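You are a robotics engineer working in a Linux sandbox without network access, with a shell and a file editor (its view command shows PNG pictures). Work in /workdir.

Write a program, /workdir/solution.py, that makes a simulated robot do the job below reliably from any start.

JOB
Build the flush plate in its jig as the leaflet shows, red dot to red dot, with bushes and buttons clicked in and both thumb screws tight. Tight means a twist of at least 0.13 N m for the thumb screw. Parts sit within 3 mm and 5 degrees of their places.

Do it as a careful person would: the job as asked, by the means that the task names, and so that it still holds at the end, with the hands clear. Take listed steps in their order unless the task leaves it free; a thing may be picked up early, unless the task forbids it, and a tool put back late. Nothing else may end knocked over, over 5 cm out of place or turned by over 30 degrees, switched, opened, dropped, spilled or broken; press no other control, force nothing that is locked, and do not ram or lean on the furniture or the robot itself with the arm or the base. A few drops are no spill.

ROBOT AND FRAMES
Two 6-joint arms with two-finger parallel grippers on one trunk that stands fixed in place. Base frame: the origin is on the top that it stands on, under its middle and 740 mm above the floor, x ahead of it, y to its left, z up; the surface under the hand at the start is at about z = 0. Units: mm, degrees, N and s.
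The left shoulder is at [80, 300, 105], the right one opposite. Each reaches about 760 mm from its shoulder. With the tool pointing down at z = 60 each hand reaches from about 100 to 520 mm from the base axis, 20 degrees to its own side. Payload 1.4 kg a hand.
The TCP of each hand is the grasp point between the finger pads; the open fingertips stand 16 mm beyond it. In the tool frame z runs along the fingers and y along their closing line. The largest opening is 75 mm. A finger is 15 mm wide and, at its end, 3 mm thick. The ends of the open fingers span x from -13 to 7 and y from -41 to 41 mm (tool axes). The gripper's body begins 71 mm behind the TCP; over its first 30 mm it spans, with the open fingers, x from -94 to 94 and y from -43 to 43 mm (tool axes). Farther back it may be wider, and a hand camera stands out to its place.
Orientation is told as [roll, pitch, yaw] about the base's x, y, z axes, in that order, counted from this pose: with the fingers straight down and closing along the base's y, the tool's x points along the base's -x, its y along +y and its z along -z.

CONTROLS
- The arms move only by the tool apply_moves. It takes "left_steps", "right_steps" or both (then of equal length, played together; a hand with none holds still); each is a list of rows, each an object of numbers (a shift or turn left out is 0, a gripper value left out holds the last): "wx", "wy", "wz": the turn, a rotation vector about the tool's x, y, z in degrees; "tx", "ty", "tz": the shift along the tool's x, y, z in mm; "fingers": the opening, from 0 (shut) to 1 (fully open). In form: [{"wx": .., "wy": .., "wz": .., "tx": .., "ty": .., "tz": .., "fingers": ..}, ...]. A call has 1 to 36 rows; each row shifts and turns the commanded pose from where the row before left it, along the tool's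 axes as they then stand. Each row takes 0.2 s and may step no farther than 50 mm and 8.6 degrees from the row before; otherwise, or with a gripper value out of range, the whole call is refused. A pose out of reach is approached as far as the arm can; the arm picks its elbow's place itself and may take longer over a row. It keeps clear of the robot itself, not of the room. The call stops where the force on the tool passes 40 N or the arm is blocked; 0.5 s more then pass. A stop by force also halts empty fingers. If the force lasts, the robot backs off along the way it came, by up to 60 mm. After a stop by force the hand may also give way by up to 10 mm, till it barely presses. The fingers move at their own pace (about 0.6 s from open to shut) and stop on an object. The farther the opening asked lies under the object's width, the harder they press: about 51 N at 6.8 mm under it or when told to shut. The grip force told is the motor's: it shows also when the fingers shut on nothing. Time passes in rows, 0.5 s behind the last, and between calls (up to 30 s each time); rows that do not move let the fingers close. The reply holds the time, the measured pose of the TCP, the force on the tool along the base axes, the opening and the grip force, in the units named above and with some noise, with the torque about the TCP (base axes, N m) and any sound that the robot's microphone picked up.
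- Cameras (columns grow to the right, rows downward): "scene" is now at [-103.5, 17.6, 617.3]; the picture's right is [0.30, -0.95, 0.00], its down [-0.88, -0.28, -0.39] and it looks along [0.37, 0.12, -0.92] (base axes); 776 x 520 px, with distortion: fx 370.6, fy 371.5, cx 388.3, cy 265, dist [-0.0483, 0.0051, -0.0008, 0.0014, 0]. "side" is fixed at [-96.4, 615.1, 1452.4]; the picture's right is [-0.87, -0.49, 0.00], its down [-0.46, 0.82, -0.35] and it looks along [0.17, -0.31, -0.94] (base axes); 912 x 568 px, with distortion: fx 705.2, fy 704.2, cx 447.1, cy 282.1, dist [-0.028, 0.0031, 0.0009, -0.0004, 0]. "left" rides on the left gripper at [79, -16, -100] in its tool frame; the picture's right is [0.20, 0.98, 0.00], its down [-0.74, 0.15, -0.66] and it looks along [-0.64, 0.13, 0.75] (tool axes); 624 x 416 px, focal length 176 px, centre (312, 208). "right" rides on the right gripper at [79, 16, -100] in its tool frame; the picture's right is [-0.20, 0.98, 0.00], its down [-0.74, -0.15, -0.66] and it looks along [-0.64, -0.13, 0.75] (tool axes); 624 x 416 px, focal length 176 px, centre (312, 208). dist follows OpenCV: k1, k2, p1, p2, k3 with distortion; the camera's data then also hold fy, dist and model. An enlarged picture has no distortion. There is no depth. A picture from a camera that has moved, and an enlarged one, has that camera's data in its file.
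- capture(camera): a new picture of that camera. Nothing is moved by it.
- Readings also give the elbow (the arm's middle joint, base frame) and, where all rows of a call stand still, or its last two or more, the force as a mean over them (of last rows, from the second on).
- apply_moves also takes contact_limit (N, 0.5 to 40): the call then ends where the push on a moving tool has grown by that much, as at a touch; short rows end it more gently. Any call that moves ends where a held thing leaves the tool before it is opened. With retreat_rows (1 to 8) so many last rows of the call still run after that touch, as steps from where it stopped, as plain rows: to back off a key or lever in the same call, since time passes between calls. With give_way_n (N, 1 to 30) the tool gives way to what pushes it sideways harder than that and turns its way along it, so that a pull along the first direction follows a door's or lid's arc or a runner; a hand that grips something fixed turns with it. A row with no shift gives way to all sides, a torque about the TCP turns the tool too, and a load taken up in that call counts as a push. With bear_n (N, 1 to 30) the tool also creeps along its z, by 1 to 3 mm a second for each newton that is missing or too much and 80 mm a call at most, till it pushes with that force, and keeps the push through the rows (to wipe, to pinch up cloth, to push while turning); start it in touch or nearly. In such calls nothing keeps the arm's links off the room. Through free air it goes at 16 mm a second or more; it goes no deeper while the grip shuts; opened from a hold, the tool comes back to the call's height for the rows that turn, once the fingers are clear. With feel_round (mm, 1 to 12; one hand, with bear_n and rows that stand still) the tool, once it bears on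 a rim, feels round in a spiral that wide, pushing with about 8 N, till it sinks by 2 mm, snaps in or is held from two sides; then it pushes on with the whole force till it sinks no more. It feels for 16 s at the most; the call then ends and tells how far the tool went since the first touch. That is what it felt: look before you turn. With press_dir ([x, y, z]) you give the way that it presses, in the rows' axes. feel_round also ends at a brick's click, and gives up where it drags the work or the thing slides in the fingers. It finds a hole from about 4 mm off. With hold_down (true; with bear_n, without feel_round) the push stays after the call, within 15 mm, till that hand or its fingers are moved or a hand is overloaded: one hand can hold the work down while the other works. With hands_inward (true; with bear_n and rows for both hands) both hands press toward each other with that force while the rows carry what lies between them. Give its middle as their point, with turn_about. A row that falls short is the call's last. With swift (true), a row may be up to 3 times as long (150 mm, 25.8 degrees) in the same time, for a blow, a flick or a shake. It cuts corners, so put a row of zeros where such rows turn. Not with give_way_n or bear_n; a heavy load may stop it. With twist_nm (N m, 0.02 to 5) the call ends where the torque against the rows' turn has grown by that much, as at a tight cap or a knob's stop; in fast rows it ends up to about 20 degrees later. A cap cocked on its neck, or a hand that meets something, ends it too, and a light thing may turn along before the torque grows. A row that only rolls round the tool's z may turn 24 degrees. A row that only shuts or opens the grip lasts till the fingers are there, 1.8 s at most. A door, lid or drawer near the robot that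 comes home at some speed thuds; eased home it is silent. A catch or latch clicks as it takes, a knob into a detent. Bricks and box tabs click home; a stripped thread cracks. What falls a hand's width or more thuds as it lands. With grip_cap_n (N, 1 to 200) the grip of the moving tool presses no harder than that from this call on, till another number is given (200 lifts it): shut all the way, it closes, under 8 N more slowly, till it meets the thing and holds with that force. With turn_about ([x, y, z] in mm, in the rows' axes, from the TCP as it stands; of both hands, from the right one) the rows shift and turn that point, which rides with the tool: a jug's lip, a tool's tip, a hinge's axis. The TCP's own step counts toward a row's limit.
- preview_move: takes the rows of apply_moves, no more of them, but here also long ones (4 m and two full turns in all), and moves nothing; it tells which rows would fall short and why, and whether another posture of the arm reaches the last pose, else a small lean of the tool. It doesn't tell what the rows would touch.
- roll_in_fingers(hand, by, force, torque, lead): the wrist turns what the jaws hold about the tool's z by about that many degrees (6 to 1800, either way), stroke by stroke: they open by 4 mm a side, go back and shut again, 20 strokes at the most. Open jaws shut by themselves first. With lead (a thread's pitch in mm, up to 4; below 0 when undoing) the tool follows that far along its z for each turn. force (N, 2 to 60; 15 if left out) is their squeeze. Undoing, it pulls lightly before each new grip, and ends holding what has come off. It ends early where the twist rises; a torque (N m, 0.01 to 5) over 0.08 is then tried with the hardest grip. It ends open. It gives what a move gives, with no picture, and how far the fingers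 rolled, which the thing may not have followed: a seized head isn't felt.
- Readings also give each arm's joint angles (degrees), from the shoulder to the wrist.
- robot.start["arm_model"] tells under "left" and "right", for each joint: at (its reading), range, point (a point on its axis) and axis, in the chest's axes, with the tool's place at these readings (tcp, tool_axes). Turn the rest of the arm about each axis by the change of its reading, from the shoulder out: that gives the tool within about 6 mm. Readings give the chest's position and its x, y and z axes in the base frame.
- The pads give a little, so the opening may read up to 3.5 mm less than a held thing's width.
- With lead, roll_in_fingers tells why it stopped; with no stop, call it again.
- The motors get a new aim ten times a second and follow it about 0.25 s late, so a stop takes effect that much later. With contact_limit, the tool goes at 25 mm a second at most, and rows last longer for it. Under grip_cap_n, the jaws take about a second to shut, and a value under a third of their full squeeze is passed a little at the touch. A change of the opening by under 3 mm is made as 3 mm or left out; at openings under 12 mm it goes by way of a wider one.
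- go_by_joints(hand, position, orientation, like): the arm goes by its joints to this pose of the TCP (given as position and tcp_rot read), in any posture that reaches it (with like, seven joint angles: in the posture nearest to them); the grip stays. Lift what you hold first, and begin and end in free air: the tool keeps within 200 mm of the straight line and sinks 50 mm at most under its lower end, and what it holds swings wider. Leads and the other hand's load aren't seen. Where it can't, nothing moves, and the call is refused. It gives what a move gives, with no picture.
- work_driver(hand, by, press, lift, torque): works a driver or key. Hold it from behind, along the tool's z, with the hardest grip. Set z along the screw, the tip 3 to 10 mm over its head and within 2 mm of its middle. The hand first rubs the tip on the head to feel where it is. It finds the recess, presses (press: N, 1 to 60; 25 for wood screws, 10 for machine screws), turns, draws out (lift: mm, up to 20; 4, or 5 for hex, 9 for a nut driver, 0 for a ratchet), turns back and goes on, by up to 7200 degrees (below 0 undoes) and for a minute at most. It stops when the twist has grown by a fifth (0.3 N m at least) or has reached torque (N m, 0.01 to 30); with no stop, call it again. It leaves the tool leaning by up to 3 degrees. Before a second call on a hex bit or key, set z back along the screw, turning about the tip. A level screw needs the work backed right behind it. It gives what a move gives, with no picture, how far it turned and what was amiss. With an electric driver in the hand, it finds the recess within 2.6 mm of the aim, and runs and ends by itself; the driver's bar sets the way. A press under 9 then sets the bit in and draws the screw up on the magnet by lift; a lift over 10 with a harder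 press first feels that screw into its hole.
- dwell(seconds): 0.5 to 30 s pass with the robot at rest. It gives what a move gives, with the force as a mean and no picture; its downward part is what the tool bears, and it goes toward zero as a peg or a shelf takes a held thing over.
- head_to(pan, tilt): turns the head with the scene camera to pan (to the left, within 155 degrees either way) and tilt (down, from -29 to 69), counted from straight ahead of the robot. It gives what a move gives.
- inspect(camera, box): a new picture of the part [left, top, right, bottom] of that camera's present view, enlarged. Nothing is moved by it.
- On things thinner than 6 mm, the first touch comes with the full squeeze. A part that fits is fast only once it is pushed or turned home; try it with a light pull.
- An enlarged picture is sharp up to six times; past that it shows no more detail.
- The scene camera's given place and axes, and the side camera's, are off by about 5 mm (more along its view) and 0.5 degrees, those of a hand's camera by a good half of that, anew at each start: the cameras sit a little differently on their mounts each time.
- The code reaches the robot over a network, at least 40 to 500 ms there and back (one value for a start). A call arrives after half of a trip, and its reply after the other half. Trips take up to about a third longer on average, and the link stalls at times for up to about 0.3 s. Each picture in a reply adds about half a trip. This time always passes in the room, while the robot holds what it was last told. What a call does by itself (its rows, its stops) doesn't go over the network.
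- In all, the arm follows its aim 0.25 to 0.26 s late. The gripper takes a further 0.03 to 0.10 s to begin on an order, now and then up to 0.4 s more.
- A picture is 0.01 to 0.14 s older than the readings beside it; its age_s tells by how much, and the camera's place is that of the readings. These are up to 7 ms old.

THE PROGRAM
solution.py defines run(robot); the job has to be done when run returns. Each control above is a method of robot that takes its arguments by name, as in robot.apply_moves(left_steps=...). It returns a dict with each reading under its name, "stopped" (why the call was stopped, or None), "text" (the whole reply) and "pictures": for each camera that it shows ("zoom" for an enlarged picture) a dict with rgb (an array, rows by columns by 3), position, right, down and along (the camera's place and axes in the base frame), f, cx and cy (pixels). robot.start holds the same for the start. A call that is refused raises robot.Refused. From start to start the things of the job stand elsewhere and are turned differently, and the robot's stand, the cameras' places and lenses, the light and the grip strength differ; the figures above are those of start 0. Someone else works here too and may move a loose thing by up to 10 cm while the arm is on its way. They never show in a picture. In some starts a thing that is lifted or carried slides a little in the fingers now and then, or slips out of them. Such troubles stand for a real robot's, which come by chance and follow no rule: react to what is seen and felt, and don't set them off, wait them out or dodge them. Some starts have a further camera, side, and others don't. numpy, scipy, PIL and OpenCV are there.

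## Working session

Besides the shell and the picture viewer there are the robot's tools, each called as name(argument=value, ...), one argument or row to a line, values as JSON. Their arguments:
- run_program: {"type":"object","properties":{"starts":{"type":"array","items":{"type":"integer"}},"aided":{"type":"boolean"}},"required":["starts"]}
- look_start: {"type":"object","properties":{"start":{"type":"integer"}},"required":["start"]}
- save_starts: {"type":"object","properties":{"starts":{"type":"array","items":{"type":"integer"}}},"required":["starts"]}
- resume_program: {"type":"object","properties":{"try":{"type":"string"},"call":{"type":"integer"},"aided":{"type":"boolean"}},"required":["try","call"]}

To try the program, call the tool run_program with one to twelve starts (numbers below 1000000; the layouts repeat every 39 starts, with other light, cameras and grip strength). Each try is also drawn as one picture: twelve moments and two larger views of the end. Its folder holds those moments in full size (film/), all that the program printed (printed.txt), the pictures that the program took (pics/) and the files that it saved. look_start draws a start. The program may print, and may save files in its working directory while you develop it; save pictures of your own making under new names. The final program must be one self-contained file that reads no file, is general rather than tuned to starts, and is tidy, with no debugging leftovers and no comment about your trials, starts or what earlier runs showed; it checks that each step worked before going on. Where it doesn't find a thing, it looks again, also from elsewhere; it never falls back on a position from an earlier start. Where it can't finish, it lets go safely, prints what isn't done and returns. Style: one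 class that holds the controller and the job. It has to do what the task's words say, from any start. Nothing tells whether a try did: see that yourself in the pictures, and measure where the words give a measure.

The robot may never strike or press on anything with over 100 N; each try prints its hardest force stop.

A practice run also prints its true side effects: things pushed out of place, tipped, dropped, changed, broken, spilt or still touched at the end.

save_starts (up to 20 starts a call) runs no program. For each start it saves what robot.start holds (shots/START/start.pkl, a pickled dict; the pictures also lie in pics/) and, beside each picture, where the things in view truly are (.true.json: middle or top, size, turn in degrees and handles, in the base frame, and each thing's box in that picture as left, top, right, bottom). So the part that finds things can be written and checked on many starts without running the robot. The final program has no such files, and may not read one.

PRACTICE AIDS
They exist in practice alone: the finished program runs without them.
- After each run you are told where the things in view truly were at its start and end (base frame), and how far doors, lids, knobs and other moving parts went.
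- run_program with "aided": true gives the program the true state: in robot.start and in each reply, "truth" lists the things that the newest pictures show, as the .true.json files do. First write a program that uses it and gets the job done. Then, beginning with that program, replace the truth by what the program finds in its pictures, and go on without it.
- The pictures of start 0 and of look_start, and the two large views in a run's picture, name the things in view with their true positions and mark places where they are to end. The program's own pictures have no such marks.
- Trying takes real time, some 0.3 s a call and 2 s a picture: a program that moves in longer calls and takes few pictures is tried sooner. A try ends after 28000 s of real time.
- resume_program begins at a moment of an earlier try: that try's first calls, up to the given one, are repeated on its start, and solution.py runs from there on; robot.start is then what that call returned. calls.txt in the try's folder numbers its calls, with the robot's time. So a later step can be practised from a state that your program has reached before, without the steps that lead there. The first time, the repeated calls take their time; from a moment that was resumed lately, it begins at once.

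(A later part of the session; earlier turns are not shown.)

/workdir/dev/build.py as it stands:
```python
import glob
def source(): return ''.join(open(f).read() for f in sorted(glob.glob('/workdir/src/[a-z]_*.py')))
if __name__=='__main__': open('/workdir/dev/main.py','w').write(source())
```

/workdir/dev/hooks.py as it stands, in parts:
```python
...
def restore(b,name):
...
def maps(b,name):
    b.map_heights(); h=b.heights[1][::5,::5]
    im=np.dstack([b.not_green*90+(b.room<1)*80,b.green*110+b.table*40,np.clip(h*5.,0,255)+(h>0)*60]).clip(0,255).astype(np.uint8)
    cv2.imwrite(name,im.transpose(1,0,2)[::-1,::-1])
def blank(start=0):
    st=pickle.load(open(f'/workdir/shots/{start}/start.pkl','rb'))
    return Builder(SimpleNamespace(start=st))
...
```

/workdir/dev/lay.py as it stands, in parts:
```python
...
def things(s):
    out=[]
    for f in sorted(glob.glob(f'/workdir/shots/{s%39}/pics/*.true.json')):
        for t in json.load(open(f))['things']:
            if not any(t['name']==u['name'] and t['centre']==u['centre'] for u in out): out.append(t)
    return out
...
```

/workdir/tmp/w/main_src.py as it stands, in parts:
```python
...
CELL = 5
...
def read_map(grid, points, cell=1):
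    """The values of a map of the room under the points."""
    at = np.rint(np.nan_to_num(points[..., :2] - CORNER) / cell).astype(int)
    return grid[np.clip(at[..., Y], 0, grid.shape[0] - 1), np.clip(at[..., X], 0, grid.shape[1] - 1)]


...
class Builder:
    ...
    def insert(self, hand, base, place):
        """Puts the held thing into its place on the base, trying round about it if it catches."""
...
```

```bash
cd /workdir/runs; grep -il crack 04*/log.txt; grep -E "STEP|PLAN|SHOVE|SINK|DONE|SETBACK|SITS|SLID|CRASH|TRUTH|PREVIEW" 042_start158/log.txt | cut -c1-200 | head -120
```

```text
[   0    0.0] STEP survey 
[ 102  201.7] DONE survey lost ['small button']
[ 102  201.7] STEP fit frame
[ 102  201.7] PLAN frame [197.7  55.6  -0. ] tilt 0.1 yaw -61.3 right cost 2.6 rise 6 w 7 q [ 63.  29.  90.  55.  -4. -34.] tilt 8 
[ 124  235.4] SINK frame True from [ 1.2  0.2 14.7] to [ 1.   0.9 -0.5] early 0.0
[ 129  239.8] DONE fit frame True [-0.2  0.3 -0.4] tilt 0.1 yaw 0.1
[ 129  239.8] STEP fit bush
[ 129  239.8] PLAN bush [ 138.1 -347.     8. ] tilt 0.2 yaw -4.5 right cost 2.5 rise 6 w 18 q [-52.  -4. 140.  64.  10. -26.] tilt 23 
[ 144  260.5] TRUTH bush r est-true [-0.3 -0.4 -0.7] deep 0.8 side 0.4 tilt 1  0.7 
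[ 146  263.8] TRUTH bush r est-true [-0.5 -0.4 -0.5] deep 0.6 side 0.6 tilt 1  0.5 
[ 151  270.7] SINK bush True from [-0.5 -0.5  9.4] to [ 1.4 -0.7  1.1] early 0.0
[ 165  282.3] DONE fit bush True [-0.1  0.   0.1] tilt 1.1 yaw -1.1
[ 165  282.3] STEP fit bush
[ 165  282.3] PLAN bush [ 404.4 -786.1    8. ] tilt 0.9 yaw 1.4 right cost 6.3 rise 6 w 18 q [-50.  51.  63.  25. -16. -18.] tilt 44 
[ 184  307.8] SETBACK put in a bush : the bush or its place is not seen
[ 197  327.8] STEP fit bush
[ 197  327.8] PLAN bush [ 160. -550.    8.] tilt 0.0 yaw -15.0 right cost 0.5 rise 6 w 18 q [-66.   7. 119.  47.  -3. -24.] tilt 8 
[ 211  346.8] TRUTH bush r est-true [-0.2 -0.2 -0.7] deep 0.4 side 0.6 tilt 1  1.8 
[ 214  351.4] TRUTH bush r est-true [ 0.4 -0.7 -0.4] deep 0.5 side 0.7 tilt 2  0.5 
[ 217  359.1] SINK bush False from [ 0.2  0.5 10.2] to [-0.8  1.7  7.5] early 0.0
[ 219  360.2] TRUTH bush r est-true [-0.1 -0.7 -0.3] deep 0.1 side 0.7 tilt 1  1.0 
[ 222  367.9] SINK bush False from [-0.7  0.5  9.6] to [ 0.9 -0.5  7.8] early 0.0
[ 224  368.9] TRUTH bush r est-true [-0.  -0.4 -0.3] deep 0.2 side 0.5 tilt 1  0.2 
[ 227  376.6] SINK bush False from [ 0.8 -0.5 10.4] to [0.2 0.4 7.4] early 0.0
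[ 229  377.7] TRUTH bush r est-true [-0.1 -0.3 -0.8] deep 0.6 side 0.7 tilt 2  0.4 
[ 232  385.7] SINK bush False from [1.1 0.2 9.7] to [-0.5  0.5  8.1] early 0.0
[ 234  386.8] TRUTH bush r est-true [ 0.2 -0.2 -0.4] deep 0.4 side 0.3 tilt 2  0.8 
[ 238  395.7] SINK bush False from [-0.5 -1.3  9.7] to [-1.1 -0.7  7.6] early 0.0
[ 240  396.8] TRUTH bush r est-true [-0.1  0.2 -0.7] deep 0.5 side 0.5 tilt 3  0.9 
[ 243  404.3] SINK bush False from [ 0.  -0.7  8.8] to [1.2 0.1 7.3] early 0.0
[ 245  405.4] TRUTH bush r est-true [ 1.6 -0.3 -1.1] deep 1.8 side 0.6 tilt 2  0.3 
[ 249  414.2] SINK bush False from [-0.3 -0.9  9.7] to [ 0.7 -0.4  7.5] early 0.0
[ 251  415.3] TRUTH bush r est-true [ 0.7  0.1 -0.9] deep 1.1 side 0.0 tilt 2  0.2 
[ 254  423.0] SINK bush False from [ 0.9 -0.2 10. ] to [ 1.8 -0.6  6.8] early 0.0
[ 256  424.1] TRUTH bush r est-true [ 0.4  0.1 -1.1] deep 1.1 side 0.4 tilt 2  0.2 
[ 261  434.4] SINK bush False from [-0.8 -0.1 10.9] to [-0.2  1.   7.1] early 0.0
[ 263  435.5] TRUTH bush r est-true [ 1.2  0.6 -1.3] deep 1.8 side 0.5 tilt 2  0.3 
[ 266  443.3] SINK bush False from [0.3 0.6 8.7] to [1.3 0.5 7.1] early 0.0
[ 268  444.4] TRUTH bush r est-true [ 1.3  0.9 -1.1] deep 1.7 side 0.8 tilt 2  0.3 
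[ 271  452.0] SINK bush False from [1.1 0.5 9.6] to [ 0.1 -0.1  7.2] early 0.0
[ 272  453.1] SETBACK put in a bush : the bush does not go into its place
[ 285  470.1] STEP fit bush
[ 285  470.1] PLAN bush [ 310. -130.    8.] tilt 0.0 yaw 90.0 right cost 0.4 rise 6 w 18 q [ 31.  16. 108.  50.  -4. -31.] tilt 8 
[ 300  489.9] TRUTH bush r est-true [ 0.3  0.5 -1.1] deep 1.2 side 0.4 tilt 2  0.8 
[ 302  493.4] SLID bush 0.69 chi 1 -> 0.78
[ 302  493.4] TRUTH bush r est-true [ 0.7  2.  -1.5] deep 2.6 side 0.5 tilt 2  3.9 
[ 305  501.7] SINK bush False from [-0.1 -0.6  8.8] to [ 1.1 -0.5  6.9] early 2.5
[ 307  502.9] TRUTH bush r est-true [ 1.3  2.  -1.8] deep 2.9 side 0.6 tilt 2  0.4 
[ 309  506.5] SINK bush True from [ 1.1  0.6 10.3] to [-0.6 -0.2  2.1] early 2.5
[ 323  518.0] DONE fit bush True [-0.2 -0.1  0.2] tilt 0.3 yaw -0.7
[ 323  518.0] STEP fit blue rod
[ 323  518.0] PLAN blue rod [ 421.8 -623.     7. ] tilt 81.0 yaw -100.7 right cost 9.8 rise 6 w 14 q [-37.  48.  60.  60. -21. -61.] tilt 24 via [197.3  -5.8   7. ] tilt 80.0 yaw 30.0
[ 343  554.0] PLAN blue rod [197.3  -5.8   7. ] tilt 80.0 yaw 30.0 left cost 5.7 rise 6 w 14 q [-42.  30. 106.  56. -33.  68.] tilt 35 
[ 365  598.9] TRUTH blue rod l est-true [-0.7 -0.1  0.4] deep -0.1 side 0.8 tilt 0  0.7 
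[ 368  603.4] TRUTH blue rod l est-true [-0.8  0.4 -0.2] deep -0.4 side 0.8 tilt 1  0.5 
[ 375  618.3] SINK blue rod True from [ 0.7  0.5 27.3] to [-0.2 -0.7 10.2] early 12.0
[ 380  622.6] DONE fit blue rod True [ 0.2 -0.1  0.1] tilt 0.5 yaw -0.1
[ 380  622.6] STEP fit green rod
[ 380  622.6] PLAN green rod [ 415.3 -695.9    7. ] tilt 80.5 yaw 6.4 right cost 13.6 rise 6 w 6 q [ -54.   56.   48.   71.    8. -120.] tilt 9 via [  91.6 -610.     7. ] tilt 80.0 yaw 180.0
[ 393  647.8] SETBACK put in a green rod : the fingers have not got hold of the green rod
[ 398  652.3] STEP fit green rod
[ 398  652.3] PLAN green rod [ 415.7 -698.7    7. ] tilt 80.2 yaw 2.0 right cost 17.4 rise 6 w 14 q [-42.  63.  33.  67.  -4.  43.] tilt 17 via [ -11.6 -610.     7. ] tilt 80.0 yaw 0.0
[ 419  691.5] PLAN green rod [ -11.6 -610.     7. ] tilt 80.0 yaw 0.0 right cost 3.2 rise 6 w 14 q [-77.  20. 116.  51. -27.  75.] tilt 28 
[ 433  711.3] SETBACK put in a green rod : the green rod or its place is not seen
[ 446  730.7] STEP fit green rod
[ 446  730.7] PLAN green rod [ 288.4 -100.     7. ] tilt 80.0 yaw 0.0 right cost 6.0 rise 6 w 14 q [ 35.  21. 104.  53.  -1. -35.] tilt 2 via [197.3 -44.2   7. ] tilt 80.0 yaw -30.0
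[ 464  761.1] PLAN green rod [197.3 -44.2   7. ] tilt 80.0 yaw -30.0 right cost 5.2 rise 6 w 14 q [ 36.  24. 110.  58.  25. -64.] tilt 28 
[ 478  781.4] TRUTH green rod r est-true [ 0.3 -0.2 -0.9] deep 0.4 side 0.9 tilt 1  0.7 
[ 480  784.7] TRUTH green rod r est-true [ 0.3 -0.4 -0.6] deep 0.2 side 0.8 tilt 1  0.3 
[ 484  790.9] SINK green rod True from [ 0.  -1.3 27.7] to [ 0.9 -0.3 12.6] early 14.5
[ 489  795.3] DONE fit green rod True [-0.   0.3  0.2] tilt 1.7 yaw 0.7
[ 489  795.3] STEP fit rocker
[ 489  795.3] PLAN rocker [ 186.4 -771.2    4.4] tilt 1.6 yaw 21.6 right cost 4.5 rise 6 w 12 q [-68.  53.  54.  72.  -8.  89.] tilt 8 
[ 503  820.3] SLID rocker 0.81 chi 1 -> 0.97
[ 503  820.3] TRUTH rocker r est-true [ 0.1  0.8 -1.8] deep 2.0 side 0.4 tilt 3  5.6 
[ 505  823.6] TRUTH rocker r est-true [ 0.9  1.6 -3.1] deep 3.6 side 0.6 tilt 2  0.2 
[ 508  831.2] SINK rocker True from [-0.6 -0.6  9.3] to [ 0.3  1.9 -1.2] early 0.0
[ 513  836.0] DONE fit rocker True [0.1 0.1 0.8] tilt 3.1 yaw -0.0
[ 513  836.0] STEP fit rocker
[ 513  836.0] SHOVE rocker [ 183.3 -603.2    4.4] tilt 1.7 yaw 22.5 right cost 4.3 q [-85.  47.  79.  74.  41.  -6.] tilt 46 [ 181.  -631.9   19.1] -> [ 181.  -597.9   19.1]
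[ 533  875.3] SHOVED [ 179.9 -580.4    4.4] tilt 1.6 yaw 41.9
[ 533  875.3] PLAN rocker [ 179.9 -580.4    4.4] tilt 1.6 yaw 41.9 right cost 3.0 rise 6 w 12 q [-75.  17. 110.  52.   0. -63.] tilt 2 
[ 547  904.6] TRUTH rocker r est-true [ 0.3  0.3 -1.1] deep 1.2 side 0.4 tilt 2  1.5 
[ 549  907.8] TRUTH rocker r est-true [ 0.  -0.2  0.7] deep -0.7 side 0.3 tilt 7  0.3 
[ 552  912.4] SINK rocker True from [-0.3 -0.7  9.2] to [ 1.1 -0.1  2.2] early 0.0
[ 557  916.7] DONE fit rocker True [-0.4  0.6  0.5] tilt 3.2 yaw -0.1
[ 557  916.7] STEP fit spring
[ 557  916.7] PLAN spring [ 289.5 -541.3   29.9] tilt 0.1 yaw -89.9 right cost 0.4 rise 18 w 14 q [-32.  15. 102.  62.  -8.  93.] tilt 8 
[ 572  938.8] TRUTH spring r est-true [-0.2 -0.8  0. ] deep -0.3 side 0.8 tilt 3  1.0 
[ 574  942.2] TRUTH spring r est-true [-0.1 -0.5  0.3] deep -0.5 side 0.4 tilt 3  0.3 
[ 578  948.4] SINK spring True from [-0.4 -0.2 16.2] to [0.3 0.1 1.5] early 0.0
[ 583  952.7] DONE fit spring True [0.1 0.  0. ] tilt 3.0 yaw 0.7
[ 583  952.7] STEP fit spring
[ 583  952.7] PLAN spring [ 289.3 -581.2   30.1] tilt 0.1 yaw -90.1 right cost 0.5 rise 18 w 14 q [-48.  19.  95.  54.   8.  32.] tilt 15 
[ 598  976.3] TRUTH spring r est-true [-0.1  0.6 -0.5] deep 0.1 side 0.7 tilt 2  0.7 
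[ 600  979.5] TRUTH spring r est-true [ 0.3  0.4 -0.5] deep 0.4 side 0.6 tilt 3  0.4 
[ 604  985.8] SINK spring True from [-0.8 -0.3 16.1] to [-0.1 -0.1  0.9] early 0.0
[ 609  990.0] DONE fit spring True [-0.2 -0.2  0. ] tilt 0.6 yaw 1.5
[ 609  990.0] STEP fit spring
[ 609  990.0] PLAN spring [ 289.1 -620.6   30.2] tilt 0.1 yaw -89.8 right cost 0.5 rise 18 w 14 q [-52.  25.  87.  54.  -2.  -8.] tilt 15 
[ 626 1014.5] TRUTH spring r est-true [-0.3  0.1  0.2] deep -0.3 side 0.2 tilt 2  1.0 
[ 628 1017.9] TRUTH spring r est-true [-0.2  0.9 -0.1] deep -0.5 side 0.8 tilt 2  0.6 
[ 634 1027.1] SINK spring True from [ 0.1  0.6 17.5] to [ 0.8 -0.3  1.1] early 0.0
[ 639 1031.3] DONE fit spring True [-0.3  0.4  0.3] tilt 0.7 yaw -0.0
[ 639 1031.3] STEP fit spring
[ 639 1031.3] PLAN spring [ 288.8 -660.5   30.2] tilt 0.1 yaw -89.9 right cost 0.5 rise 18 w 14 q [-55.  33.  75.  57.  -2.  -4.] tilt 15 
[ 654 1054.1] TRUTH spring r est-true [-0.9  0.1 -0.5] deep -0.3 side 1.0 tilt 2  1.1 
[ 656 1057.5] TRUTH spring r est-true [-1.1  0.2  0.4] deep -1.0 side 0.6 tilt 3  0.1 
[ 659 1062.7] SINK spring True from [-0.7  0.8 16.2] to [-0.9 -0.6  1.2] early 0.0
[ 664 1067.0] DONE fit spring True [ 0.3 -0.2 -0.2] tilt 2.5 yaw -0.2
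[ 664 1067.0] STEP review 
[ 677 1070.6] DONE review lost ['screw', 'small button']
[ 677 1070.6] STEP fit plate
[ 677 1070.6] PLAN plate [540.7   3.4  -0. ] tilt 0.0 yaw -4.1 right cost 7.1 rise 6 w 25 q [ 33.  48.  64.  44. -17. -33.] tilt 30 
[ 691 1098.5] TRUTH plate r est-true [ 0.3  0.7 -0.7] deep -0.4 side 1.0 tilt 2  1.6 
[ 695 1104.2] TRUTH plate r est-true [-1.2  0.1 -0.2] deep -0.2 side 1.2 tilt 0  0.6 
[ 702 1117.4] SINK plate False from [-0.4  0.  16. ] to [ 2.9 -5.2  7.2] early 0.0
[ 704 1119.1] TRUTH plate r est-true [-2.2  0.2 -0.6] deep -0.3 side 2.2 tilt 1  0.3 
[ 709 1129.9] SINK plate True from [-0.4 -1.1 15.5] to [-1.2  0.6  0.9] early 0.0
[ 714 1134.3] DONE fit plate True [ 1.1  0.7 -0.5] tilt 0.5 yaw -0.1
```

View /workdir/runs/042_start158/film.png

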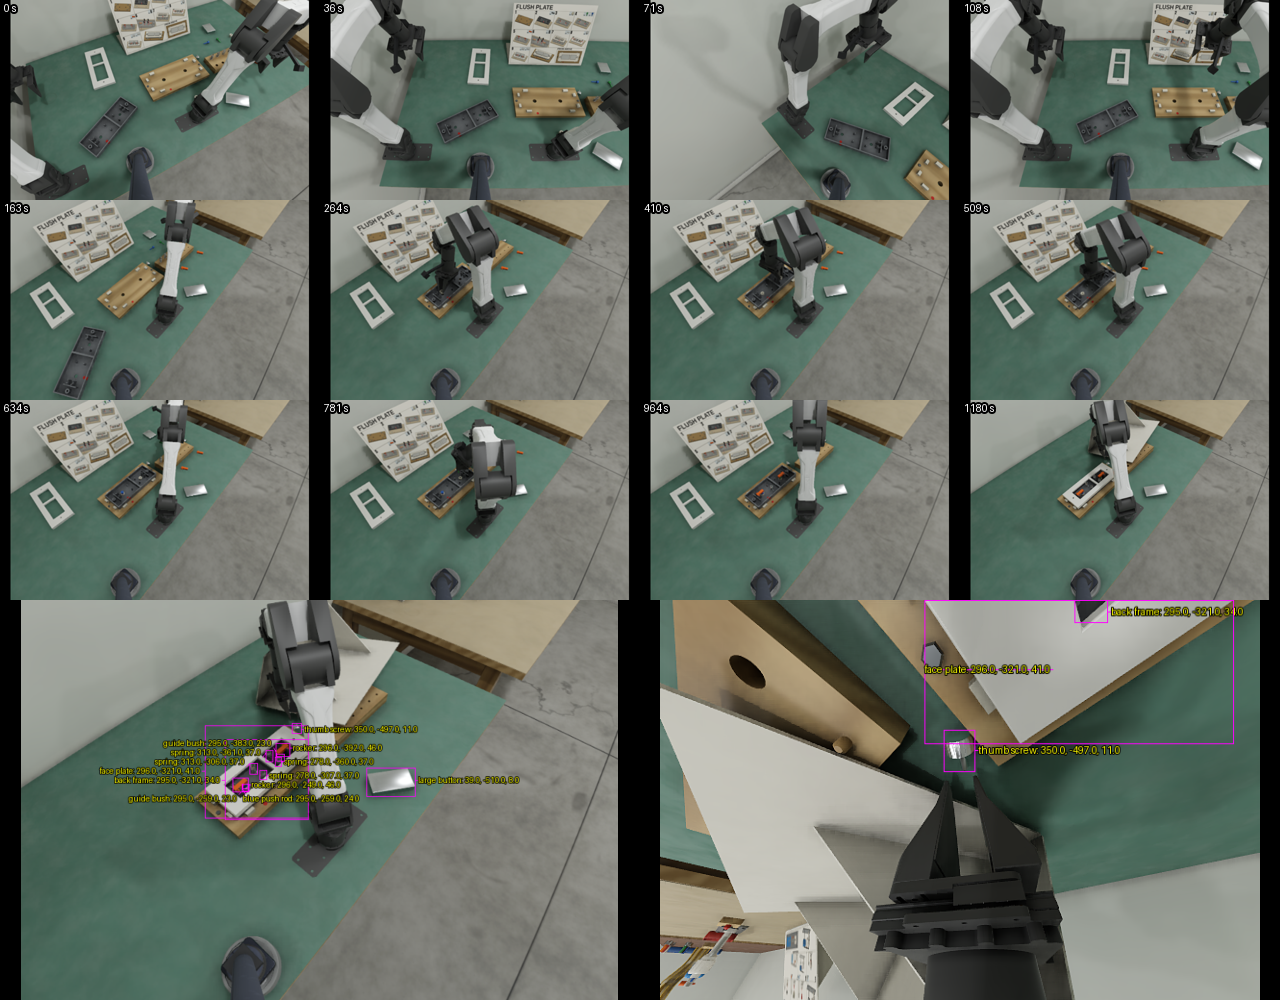

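```bash
cd /workdir/runs; awk '/DONE fit plate/{p=1} p' 042_start158/log.txt | cut -c1-220 | head -70; ls 042_start158/film 042_start158/o | tail -5
```

```text
[ 714 1134.3] DONE fit plate True [ 1.1  0.7 -0.5] tilt 0.5 yaw -0.1
[ 714 1134.3] DUMP c714.pkl
[ 714 1134.3] STEP fit screw
[ 714 1134.3] PLAN screw [ 347.9 -496.4   11.1] tilt 91.0 yaw 151.7 right cost 8.7 rise 16 w 6 q [-32.  27.  94.  51.  -0.   4.] tilt 9 via [  43.  -610.    11.1] tilt 90.0 yaw 0.0
[ 715 1134.3]   apply r 16  f=75 -> [ 357.4 -488.7   79.4] F [ 4.7 -2.6  1. ] w 74.3 0.2  
[ 716 1140.8] see r jig  OK sup 0.98 seen 0.63 chi 0.6 d [-0.8 -0.6  0.6 -0.2  0.  -0.3] [ 295.7 -321.5   -0.1] tilt 0.1 yaw -90.0
[ 716 1140.8] see r rack  OK sup 0.61 seen 1.00 chi 0.5 d [-0.2  0.3 -0.7  0.1  0.1 -0. ] [ 265.2 -641.2    0.2] tilt 0.1 yaw -89.8
[ 716 1140.8] see r frame  OK sup 0.85 seen 0.11 chi 2.6 d [ 0.5  0.3 -0.2 -0.   0.  -0. ] [ 295.8 -321.8   17.5] tilt 0.0 yaw -89.9
[ 716 1140.8] see r plate  OK sup 0.90 seen 1.00 chi 1.3 d [ 0.   0.7 -0.2  0.3  0.1 -0.2] [ 296.9 -322.6   33.1] tilt 0.3 yaw -90.2
[ 717 1140.8] see r rack  OK sup 0.61 seen 1.00 chi 0.0 d [-0.1 -0.1 -0.  -0.   0.  -0. ] [ 265.3 -641.1    0.2] tilt 0.1 yaw -89.8
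[ 718 1140.8] see r screw  OK sup 0.72 seen 0.92 chi 5.7 d [-0.9  0.6 -0.2  0.8 -0.2  0.2] [ 348.1 -496.9   11.1] tilt 90.8 yaw 151.2
[ 719 1140.8]   apply r 1  f=24 -> [ 358.9 -490.1   79.1] F [-1.   0.4 -0.7] w 23.8 0.1  
[ 721 1144.5]   apply r 5   -> [ 356.1 -493.2   48.2] F [ 4.8 -1.9  8.3] w 23.8 0.0  
[ 722 1146.9] see r screw  OK sup 0.73 seen 0.93 chi 1.3 d [0.  1.3 0.2 0.3 0.1 0.7] [ 348.  -496.9   11.1] tilt 90.9 yaw 151.2
[ 723 1146.9]   apply r 1   -> [ 356.1 -493.3   47.7] F [ 3.3 -0.4 14.7] w 23.8 0.2  
[ 724 1148.5]   apply r 1   -> [ 356.1 -493.    47.1] F [-1.8  2.3 18.5] w 23.8 0.1  
[ 725 1149.8]   apply r 1   -> [ 356.2 -493.    46.9] F [-3.4  4.3 22.4] w 23.8 0.1  
[ 726 1150.9]   apply r 1   -> [ 355.7 -492.7   43.6] F [-3.3  4.9 27.3] w 23.8 0.0  
[ 726 1152.0] SETBACK put in a screw : something holds the right hand back
[ 727 1152.0]   apply r 1   -> [ 355.8 -492.7   43.6] F [-3.5  3.8 27. ] w 23.8 0.1  
[ 728 1153.2]   apply r 4   -> [ 357.1 -493.4   48.1] F [-3.7  4.3 13.4] w 23.8 0.1  
[ 728 1154.8] SETBACK put in a screw : the right arm falls short
[ 729 1154.8]   apply r 1   -> [ 357.2 -493.4   48. ] F [-2.7  3.1 12.1] w 23.8 0.0  
[ 730 1155.9]   apply r 1   -> [ 357.5 -493.6   49. ] F [-6.6  4.2  2.5] w 23.8 0.0  
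[ 731 1157.0]   apply r 1  f=75 -> [ 364.8 -488.9   50.7] F [-0.8  2.1  5.4] w 74.9 0.0  
[ 732 1158.4] see r jig  OK sup 0.96 seen 0.62 chi 1.0 d [ 0.7 -1.4 -0.6 -0.2 -0.2  0.2] [ 295.6 -321.5   -0.1] tilt 0.1 yaw -90.0
[ 732 1158.4] see r rack  NO sup 0.44 seen 1.00 chi 5.2 d [ 0.6 -0.4 -0.2  0.   0.1  0.1] [ 265.5 -641.1    0.1] tilt 0.1 yaw -89.7
[ 732 1158.4] see r frame  NO sup 0.00 seen 0.00 chi 0.0 d [0. 0. 0. 0. 0. 0.] [ 295.8 -321.7   17.5] tilt 0.0 yaw -89.9
[ 732 1158.4] see r plate  OK sup 0.88 seen 0.99 chi 1.1 d [ 0.2  0.1 -0.   0.2  0.1 -0.1] [ 296.9 -322.7   33.1] tilt 0.3 yaw -90.2
[ 732 1158.4] recognise 732 [ 270. -690.] frame -> None  large button:0.36(0.47,1) large button:0.31(0.40,1) small button:0.31(0.41,1)
[ 732 1158.4] recognise 732 [ 290. -690.] frame -> None  large button:0.34(0.44,1) large button:0.32(0.41,1) large button:0.32(0.32,1)
[ 732 1158.4] recognise 732 [ 310. -690.] frame -> None  large button:0.34(0.45,1) large button:0.32(0.32,1) large button:0.32(0.41,1)
[ 732 1158.4] recognise 732 [ 275. -675.] frame -> None  large button:0.32(0.32,1) large button:0.31(0.41,1) large button:0.29(0.43,1)
[ 732 1158.4] recognise 732 [ 295. -675.] frame -> None  large button:0.32(0.33,1) large button:0.31(0.42,1) large button:0.29(0.43,1)
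[ 732 1158.4] recognise 732 [ 310. -670.] frame -> None  large button:0.39(0.34,1) small button:0.35(0.37,1) large button:0.34(0.45,1)
[ 732 1158.4] recognise 732 [ 270. -660.] frame -> None  large button:0.32(0.32,1) large button:0.32(0.41,1) large button:0.32(0.47,1)
[ 732 1158.4] recognise 732 [ 290. -660.] frame -> None  large button:0.34(0.41,1) large button:0.32(0.33,1) large button:0.30(0.43,1)
[ 732 1158.4] STEP fit screw
[ 732 1158.4] PLAN screw [ 348.1 -496.9   11.1] tilt 90.8 yaw 151.2 right cost 10.5 rise 13 w 6 q [-31.  35.  83.  62.  -1.   3.] tilt 1 via [ 307.4 -128.5   11.1] tilt 90.0 yaw 150.0
[ 733 1158.4]   apply r 4  f=75 -> [ 352.2 -499.1   62.8] F [-7.8  5.6 -3. ] w 75.1 0.0  
[ 734 1169.2] see r jig  OK sup 0.96 seen 0.63 chi 0.2 d [-0.6 -0.7  0.5 -0.1  0.1 -0.1] [ 295.7 -321.5   -0.1] tilt 0.1 yaw -90.0
[ 734 1169.2] see r rack  OK sup 0.54 seen 1.00 chi 6.5 d [ 0.6 -0.6  0.2 -0.   0.1  0.1] [ 265.1 -641.5    0.1] tilt 0.1 yaw -89.7
[ 734 1169.2] see r frame  OK sup 0.77 seen 0.08 chi 0.6 d [ 0.   0.2 -0.1 -0.  -0.   0. ] [ 295.8 -321.8   17.5] tilt 0.0 yaw -89.9
[ 734 1169.2] see r plate  OK sup 0.94 seen 1.00 chi 0.8 d [-0.2  0.2 -0.2 -0.  -0.  -0. ] [ 297.  -322.7   33. ] tilt 0.3 yaw -90.2
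[ 735 1169.2] see r rack  OK sup 0.55 seen 1.00 chi 0.8 d [ 0.3 -0.3 -0.  -0.1  0.   0. ] [ 265.1 -641.6    0.1] tilt 0.1 yaw -89.7
[ 736 1169.2] see r screw  OK sup 0.66 seen 0.98 chi 2.3 d [-0.6 -0.  -0.1  0.2 -0.1 -0. ] [ 348.1 -497.1   11.1] tilt 90.8 yaw 151.1
[ 737 1169.2]   apply r 1  f=20 -> [ 352.5 -499.7   62.8] F [-2.4  1.8 -1.5] w 20.2 0.2  
[ 739 1172.9]   apply r 4   -> [ 367.9 -501.4   40.7] F [ 3.9 -1.9  3.7] w 20.2 0.0  {'the right forearm leant on something, up to 7 N': ''}
[ 740 1175.0] see r screw  OK sup 0.69 seen 0.87 chi 1.5 d [-0.1 -1.1  0.5  0.1 -0.2  0.1] [ 348.2 -497.1   11.1] tilt 90.7 yaw 151.1
[ 741 1175.0]   apply r 1   -> [ 366.3 -497.9   40.8] F [ 0.8 -1.3  3.5] w 20.2 0.0  {'the right forearm leant on something, up to 7 N': ''}
[ 742 1176.7]   apply r 1   -> [ 366.3 -498.3   39.9] F [ 5.5 -2.9  4.5] w 20.2 0.0  {'the right forearm leant on something, up to 8 N': ''}
[ 743 1178.2]   apply r 1   -> [ 365.2 -497.8   40.9] F [ 1.6 -1.7  4.7] w 20.2 0.1  {'the right forearm leant on something, up to 9 N': ''}
[ 744 1179.2]   apply r 1   -> [ 364.9 -497.    40.9] F [ 1.5 -2.7  6.4] w 20.2 0.1  {'the right forearm leant on something, up to 11 N': ''}
[ 744 1180.3] SETBACK put in a screw : something holds the right hand back
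[ 744 1180.3] CRASH mething holds the right hand back

During handling of the above exception, another exception occurred:

Traceback (most recent call last):
  File "/workdir/dev/hooks.py", line 115, in run
    try: f(robot)
         ~^^^^^^^
  File "/workdir/dev/hooks.py", line 150, in full
    b=Builder(Spy(robot)); b.work()
                           ~~~~~~^^
  File "/workdir/runs/042_start158/main_src.py", line 1969, in work
    self.note(task, trouble)
    ~~~~~~~~~^^^^^^^^^^^^^^^
  File "/workdir/dev/hooks.py", line 135, in note
    if N['setbacks']>N.get('most',6): raise KeyError('too many setbacks')
0732.jpg
0734.jpg
0735.jpg
0736.jpg
0740.jpg
```

```bash
cd /workdir; cat dev/mont.py dev/off2.py dev/lay.py; python3 -c "
import sys; sys.path.insert(0,'dev')
from lay import things
for t in things(2).values() if isinstance(things(2),dict) else things(2): print(t)
" | cut -c1-260
```

```text
import sys,cv2,numpy as np
out,cols,scale=sys.argv[1],int(sys.argv[2]),float(sys.argv[3])
ims=[]
for f in sys.argv[4:]:
    im=cv2.imread(f)
    if im is None: print('missing',f); continue
    if not ims: H,W=int(im.shape[0]*scale),int(im.shape[1]*scale)
    k=min(W/im.shape[1],H/im.shape[0]); r=cv2.resize(im,None,fx=k,fy=k,interpolation=cv2.INTER_AREA if k<1 else cv2.INTER_CUBIC)[:H,:W]
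    im=np.zeros((H,W,3),np.uint8); im[:r.shape[0],:r.shape[1]]=r
    cv2.putText(im,f.split('/')[-1][:-4],(3,13),0,.45,(0,255,255),1); ims.append(im)
while len(ims)%cols: ims.append(ims[0]*0)
cv2.imwrite('/workdir/v/'+out+'.png',np.vstack([np.hstack(ims[i:i+cols]) for i in range(0,len(ims),cols)]))
import sys; sys.path.insert(0,'/workdir/dev')
from off import *
import glob
def load(run):
    s=int(run.split('start')[1]); b=blank(s%39)
    f=glob.glob(f'/workdir/runs/{run}/survey.pkl') or sorted(glob.glob(f'/workdir/runs/{run}/c[0-9]*.pkl'),key=lambda f:int(f.split('/c')[-1][:-4]))
    restore(b,f[0])
    if b.walls is None:
        view=b.lenses['scene']; g,n=b.green.copy(),b.not_green.copy()
        view.eye=b.eye(view); view.classes=np.zeros(view.size[::-1],int); cov=b.covered; b.covered=lambda v,a:np.ones(view.size[::-1],bool); b.chart(view); del b.covered
        b.rest={h:b.folded(h,PARKING[0]) for h in HANDS}
    for u in things(s):
        if NAMES.get(u['name'],u['name']) not in KINDS: continue
        name,T=true_pose(u); mid=carry(T,[KINDS[name].model.middle])[0]
        if b.missing(name) and not any(t.name==name and norm(b.middle(t)-mid)<25 for t in b.known()): b.assume(b.missing(name)[0],T,(1,)*6)
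    return s,b
def simulate(s,b):
    out=[]
    for n,(name,base,place) in enumerate(STEPS):
        base=b.first(base); goal=base.T@place
        c=[t for t in b.known() if t.name==name and not t.built]
        if not c: out.append(name[:3]+'?'); continue
        w=name[:3]+':'
        for _ in range(5):
            for lee in(0,1):
                p=min((b.plan(t,goal,lee) for t in c),key=lambda p:p.cost)
                if p.cost<np.inf: break
            t=p.thing
            if p.cost==np.inf:
                why(b,s,t); t0=time.time(); q=b.plan_shove(t)
                if q.cost==np.inf: w+='FAIL'; break
                d=(q.end-q.start)[:3,3]; print('  SHOVE',t.name,q.hand,f'{q.cost:.1f}',q.start[:3,3],d,'tilt',round(np.degrees(np.arccos(-q.start[2,2]))),b.posture(q.hand,q.start).round(),f'{time.time()-t0:.0f}s')
                t.T=shift(*d*(1-12/norm(d)))@t.T; w+='S'; continue
            w+=f"{p.hand[0]}{p.cost:.0f}"+'*'*lee
            if p.stop is None: break
            t.T=p.stop[1]
        out.append(w); t.T=goal; t.built=True
    print(s%39,b.jig.T[:2,3].round(),' '.join(out),flush=True)
if __name__=='__main__':
    for run in sys.argv[1:]: simulate(*load(run))
import json,glob,numpy as np
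def things(s):
    out=[]
    for f in sorted(glob.glob(f'/workdir/shots/{s%39}/pics/*.true.json')):
        for t in json.load(open(f))['things']:
            if not any(t['name']==u['name'] and t['centre']==u['centre'] for u in out): out.append(t)
    return out
if __name__=='__main__':
    from collections import Counter
    print(Counter(t['name'] for s in range(39) for t in things(s)))
    for s in range(39):
        L=things(s)
        print(s,len(L),' '.join(f"{t['name'][:5]}({t['centre'][0]:.0f},{t['centre'][1]:.0f},{t['yaw']:.0f})" for t in L if t['name'][:4] in('back','face','asse','jig','part','leaf','inst') or 'jig' in t['name']))
{'name': 'back frame', 'centre': [197.0, 56.0, 16.0], 'size': [260.0, 100.0, 32.0], 'yaw': -61.0, 'tilt': 0, 'foot_top_z': [0.0, 33.0]}
{'name': 'face plate', 'centre': [540.0, 4.0, 7.0], 'size': [270.0, 110.0, 14.0], 'yaw': -4.0, 'tilt': 0, 'foot_top_z': [0.0, 14.0], 'box': [3, 90, 176, 256]}
{'name': 'blue push rod', 'centre': [423.0, -614.0, 5.0], 'size': [14.0, 14.0, 35.0], 'yaw': -12.0, 'tilt': 81, 'foot_top_z': [-6.0, 16.0]}
{'name': 'rocker', 'centre': [173.0, -773.0, 5.0], 'size': [38.0, 24.0, 9.0], 'yaw': 22.0, 'tilt': 0, 'foot_top_z': [0.0, 9.0]}
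{'name': 'green push rod', 'centre': [407.0, -695.0, 5.0], 'size': [14.0, 14.0, 35.0], 'yaw': 98.0, 'tilt': 81, 'foot_top_z': [-6.0, 16.0]}
{'name': 'rocker', 'centre': [170.0, -606.0, 5.0], 'size': [38.0, 24.0, 9.0], 'yaw': 22.0, 'tilt': 0, 'foot_top_z': [0.0, 9.0]}
{'name': 'spring', 'centre': [289.0, -540.0, 45.0], 'size': [14.0, 14.0, 31.0], 'yaw': -90.0, 'tilt': 0, 'foot_top_z': [30.0, 61.0]}
{'name': 'spring', 'centre': [289.0, -580.0, 45.0], 'size': [14.0, 14.0, 31.0], 'yaw': -90.0, 'tilt': 0, 'foot_top_z': [30.0, 61.0]}
{'name': 'spring', 'centre': [289.0, -620.0, 45.0], 'size': [14.0, 14.0, 31.0], 'yaw': -90.0, 'tilt': 0, 'foot_top_z': [30.0, 61.0]}
{'name': 'spring', 'centre': [289.0, -660.0, 45.0], 'size': [14.0, 14.0, 31.0], 'yaw': -90.0, 'tilt': 0, 'foot_top_z': [30.0, 61.0]}
{'name': 'thumb screw', 'centre': [350.0, -497.0, 11.0], 'size': [22.0, 22.0, 30.0], 'yaw': -29.0, 'tilt': 90, 'foot_top_z': [0.0, 22.0]}
{'name': 'large button', 'centre': [39.0, -510.0, 8.0], 'size': [109.0, 59.0, 16.0], 'yaw': 50.0, 'tilt': 0, 'foot_top_z': [0.0, 16.0]}
{'name': 'guide bush', 'centre': [405.0, -785.0, 9.0], 'size': [18.0, 18.0, 18.0], 'yaw': -113.0, 'tilt': 0, 'foot_top_z': [0.0, 18.0]}
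{'name': 'thumb screw', 'centre': [310.0, -796.0, 11.0], 'size': [22.0, 22.0, 30.0], 'yaw': 6.0, 'tilt': 90, 'foot_top_z': [0.0, 22.0]}
{'name': 'small button', 'centre': [523.0, -704.0, 8.0], 'size': [75.0, 59.0, 16.0], 'yaw': 173.0, 'tilt': 0, 'foot_top_z': [0.0, 16.0]}
{'name': 'parts board', 'centre': [265.0, -640.0, 20.0], 'size': [250.0, 96.0, 40.0], 'yaw': -90.0, 'tilt': 0, 'foot_top_z': [0.0, 40.0]}
```

```bash
cd /workdir; ls runs/042_start158/film; python3 - <<'EOF'
import sys,os
os.chdir('/workdir/tmp/w'); sys.path.insert(0,'/workdir/dev')
from hooks import *
b=blank(2); restore(b,'/workdir/runs/042_start158/c714.pkl'); maps(b,'/workdir/v/m.png')
im=cv2.imread('/workdir/v/m.png'); cv2.imwrite('/workdir/v/m.png',cv2.resize(im,None,fx=2,fy=2,interpolation=0))
print(b.ahead)
for x in range(350,600,25): print(x,[int(read_map(b.room,np.array([x,y,0.]),CELL)) for y in range(-100,-700,-50)])
EOF
ls runs/042_start158/pics | head -5; python3 dev/mont.py a 2 0.8 shots/2/pics/*scene.png shots/2/pics/*side.png runs/042_start158/o/0716.jpg runs/042_start158/o/0732.jpg
```

```text
00_0s.png
01_36s.png
02_71s.png
03_108s.png
04_163s.png
05_264s.png
06_410s.png
07_509s.png
08_634s.png
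09_781s.png
10_964s.png
11_1180s.png
[1. 0. 0.]
350 [223, 213, 210, 210, 210, 210, 210, 205, 205, 210, 207, 217]
375 [198, 188, 185, 185, 185, 185, 185, 180, 180, 185, 182, 192]
400 [173, 163, 160, 160, 160, 160, 160, 155, 155, 160, 157, 167]
425 [149, 138, 135, 135, 135, 135, 135, 130, 130, 135, 132, 142]
450 [129, 113, 110, 110, 110, 110, 110, 105, 105, 110, 107, 122]
475 [109, 88, 85, 85, 85, 85, 85, 80, 80, 85, 82, 102]
500 [91, 63, 60, 60, 60, 60, 60, 55, 55, 60, 57, 83]
525 [76, 39, 35, 35, 35, 35, 35, 30, 30, 35, 32, 67]
550 [68, 21, 10, 10, 10, 10, 10, 5, 5, 10, 14, 54]
575 [65, 15, 0, 0, 0, 0, 0, 0, 0, 0, 0, 43]
000_left.json
000_left.png
000_right.json
000_right.png
000_scene.json
```

View /workdir/v/m.png

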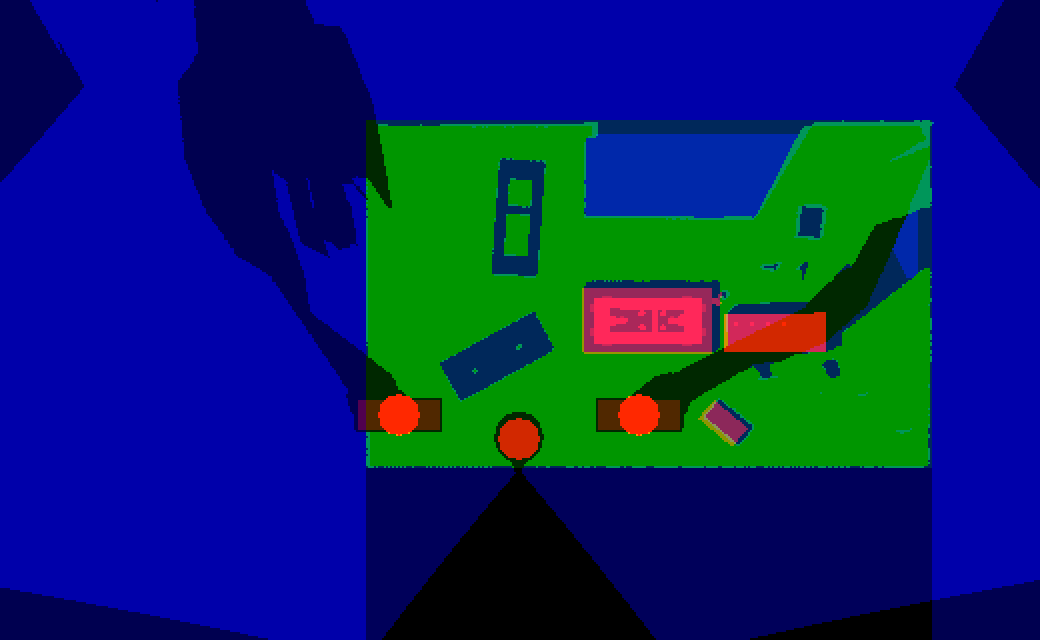

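View /workdir/v/a.png

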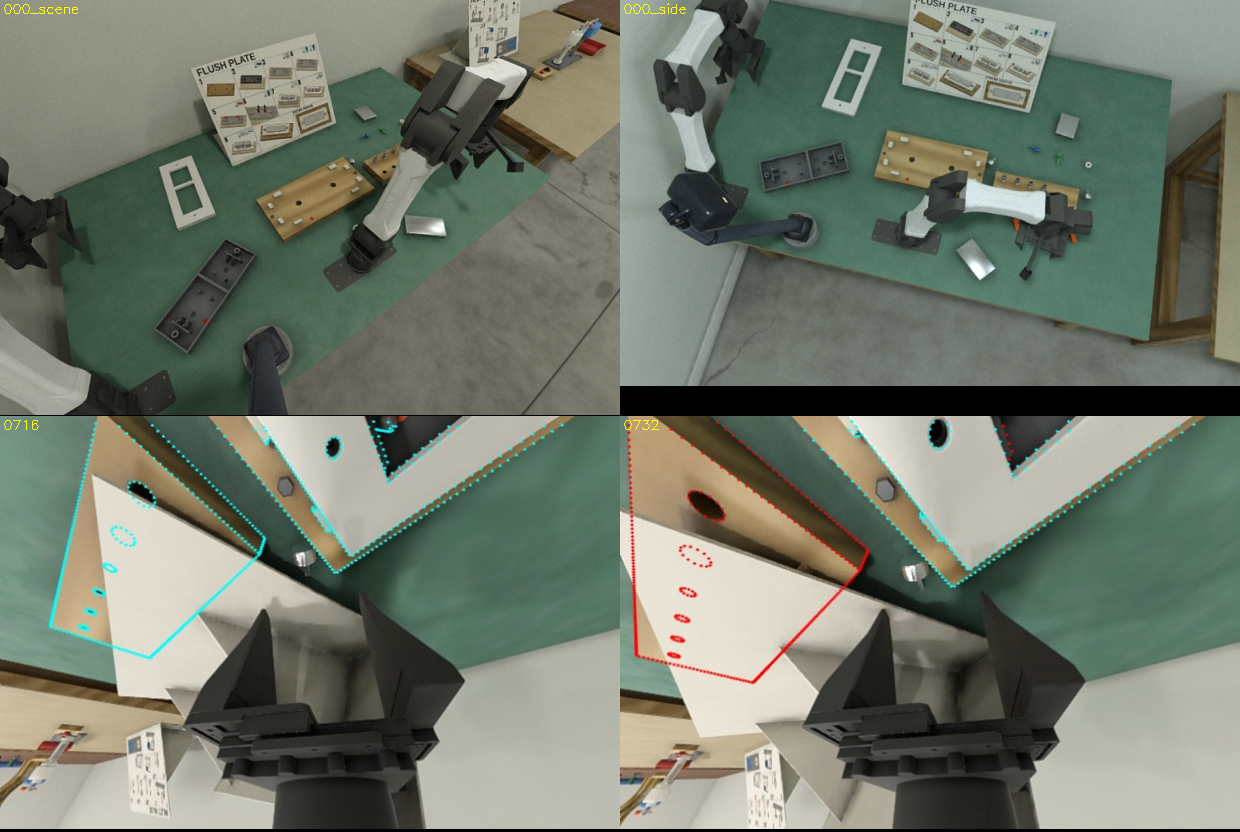

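```bash
cd /workdir/runs; awk '/STEP fit plate/{p=1} p' 042_start158/log.txt | grep -E "apply" | cut -c1-200 | head -16; echo; grep -ho "{'[^}]*}$" 04*/log.txt | grep -v "stopped in row" | sed -E 's/[0-9]+(\.[0-9]+)?/N/g' | cut -c1-110 | sort | uniq -c | sort -rn | head -20; grep -l "leant" 04*/log.txt
```

```text
[ 678 1070.6]   apply r 12  f=75 -> [499.1 -43.7  70.1] F [1.2 0.3 2.7] w 74.5 0.1  
[ 681 1082.9]   apply r 1  f=49 -> [501.2 -42.4  67.5] F [-0.1 -0.3 -0.5] w 50.6 0.0  
[ 683 1086.5]   apply r 5   -> [502.9 -43.5  33. ] F [0.  0.6 1.5] w 50.6 0.1  
[ 685 1088.8]   apply r 4 {'contact_limit': 12}  -> [502.7 -43.6  15.2] F [0.8 0.5 0.5] w 50.6 0.1  
[ 686 1091.2]   apply r 1 {'grip_cap_n': 60} f=0 -> [502.4 -43.8  13.7] F [0.6 0.2 1.1] w 24.5 50.2  
[ 687 1092.5]   apply r 4   -> [497.9 -47.4  23.2] F [-0.8 -0.2 -1.8] w 24.5 50.6  
[ 689 1094.2]   apply r 13   -> [ 254.5 -288.8   90.7] F [3.5 2.9 0.1] w 24.5 50.5  
[ 692 1098.5]   apply r 4   -> [ 249.2 -285.9   73.2] F [2.6 4.  0.7] w 24.5 49.6  
[ 693 1102.0]   apply r 1   -> [ 248.1 -286.2   72.6] F [ 3.4  0.4 -0.6] w 24.5 50.2  
[ 694 1103.1]   apply r 1   -> [ 250.4 -287.1   74.4] F [-1.1  0.2 -2.2] w 24.5 50.2  
[ 696 1104.2]   apply r 1   -> [ 254.7 -284.8   72.3] F [0.5 0.5 1.6] w 24.5 50.0  
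[ 697 1106.2]   apply r 1   -> [ 251.4 -286.9   69.9] F [1.6 0.5 0.2] w 24.5 49.4  
[ 698 1107.3]   apply r 1   -> [ 251.3 -287.1   70. ] F [-1.5 -0.2 -1.7] w 24.5 50.4  
[ 699 1108.4]   apply r 1   -> [ 252.  -286.2   71. ] F [-0.1 -0.8 -1.2] w 24.5 49.3  
[ 700 1109.5]   apply r 4   -> [ 254.2 -286.7   65.5] F [0.7 0.2 0.2] w 24.5 50.2  
[ 701 1111.2]   apply r 4   -> [ 255.3 -288.2   63.2] F [-0.4  0.6  2.1] w 24.5 49.5  

     69 {'heard': 'snap'}
     10 {'left hand out of reach, approached as far as the arm can': "row N (row N: the arm would meet the robot's bod
      8 {'right hand out of reach, approached as far as the arm can': "row N (row N: the arm would meet the robot's bo
      5 {'the right forearm leant on something, up to N N': ''}
      3 {'right hand out of reach, approached as far as the arm can': 'row N (row N: the arm would meet the other arm;
      3 {'left hand out of reach, approached as far as the arm can': 'row N (row N: joint N at its end (N is at the sh
      1 {'the left forearm leant on something, up to N N': ''}
      1 {'heard': 'pop'}
040_start118/log.txt
042_start158/log.txt
```

```bash
cd /workdir/runs; ls 042_start158/o | awk '$1>"0664"' | head -30 | tr '\n' ' '; grep -n -E "leant|'pop'" 040_start118/log.txt 04*/log.txt | grep -v 158 | cut -c1-260 | sort -u | head; cd /workdir; python3 dev/mont.py a 3 0.66 $(ls runs/042_start158/o/* | awk -F/ '$4>"0664"' | grep -E "066[68]|067[09]|068[048]|069[0]|071[23]" | head -9)
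```

```text
0664.jpg 0666.jpg 0667.jpg 0668.jpg 0669.jpg 0670.jpg 0671.jpg 0672.jpg 0673.jpg 0674.jpg 0675.jpg 0676.jpg 0677.jpg 0679.jpg 0680.jpg 0684.jpg 0688.jpg 0690.jpg 0691.jpg 0695.jpg 0704.jpg 0713.jpg 0714.jpg 0716.jpg 0717.jpg 0718.jpg 0722.jpg 0732.jpg 0734.jpg 0735.jpg 040_start118/log.txt:921:[ 567  748.0]   apply l 8   -> [ 263.6 -212.7  127.8] F [  4.2 -11.6   4.5] w 0.5 0.2  {'the left forearm leant on something, up to 6 N': ''}
042_start189/log.txt:228:[ 146  221.6]   apply l 1   -> [292.8 222.6  40.2] F [ 2.1 -0.8  3.9] w 16.4 56.9  {'heard': 'pop'}
```

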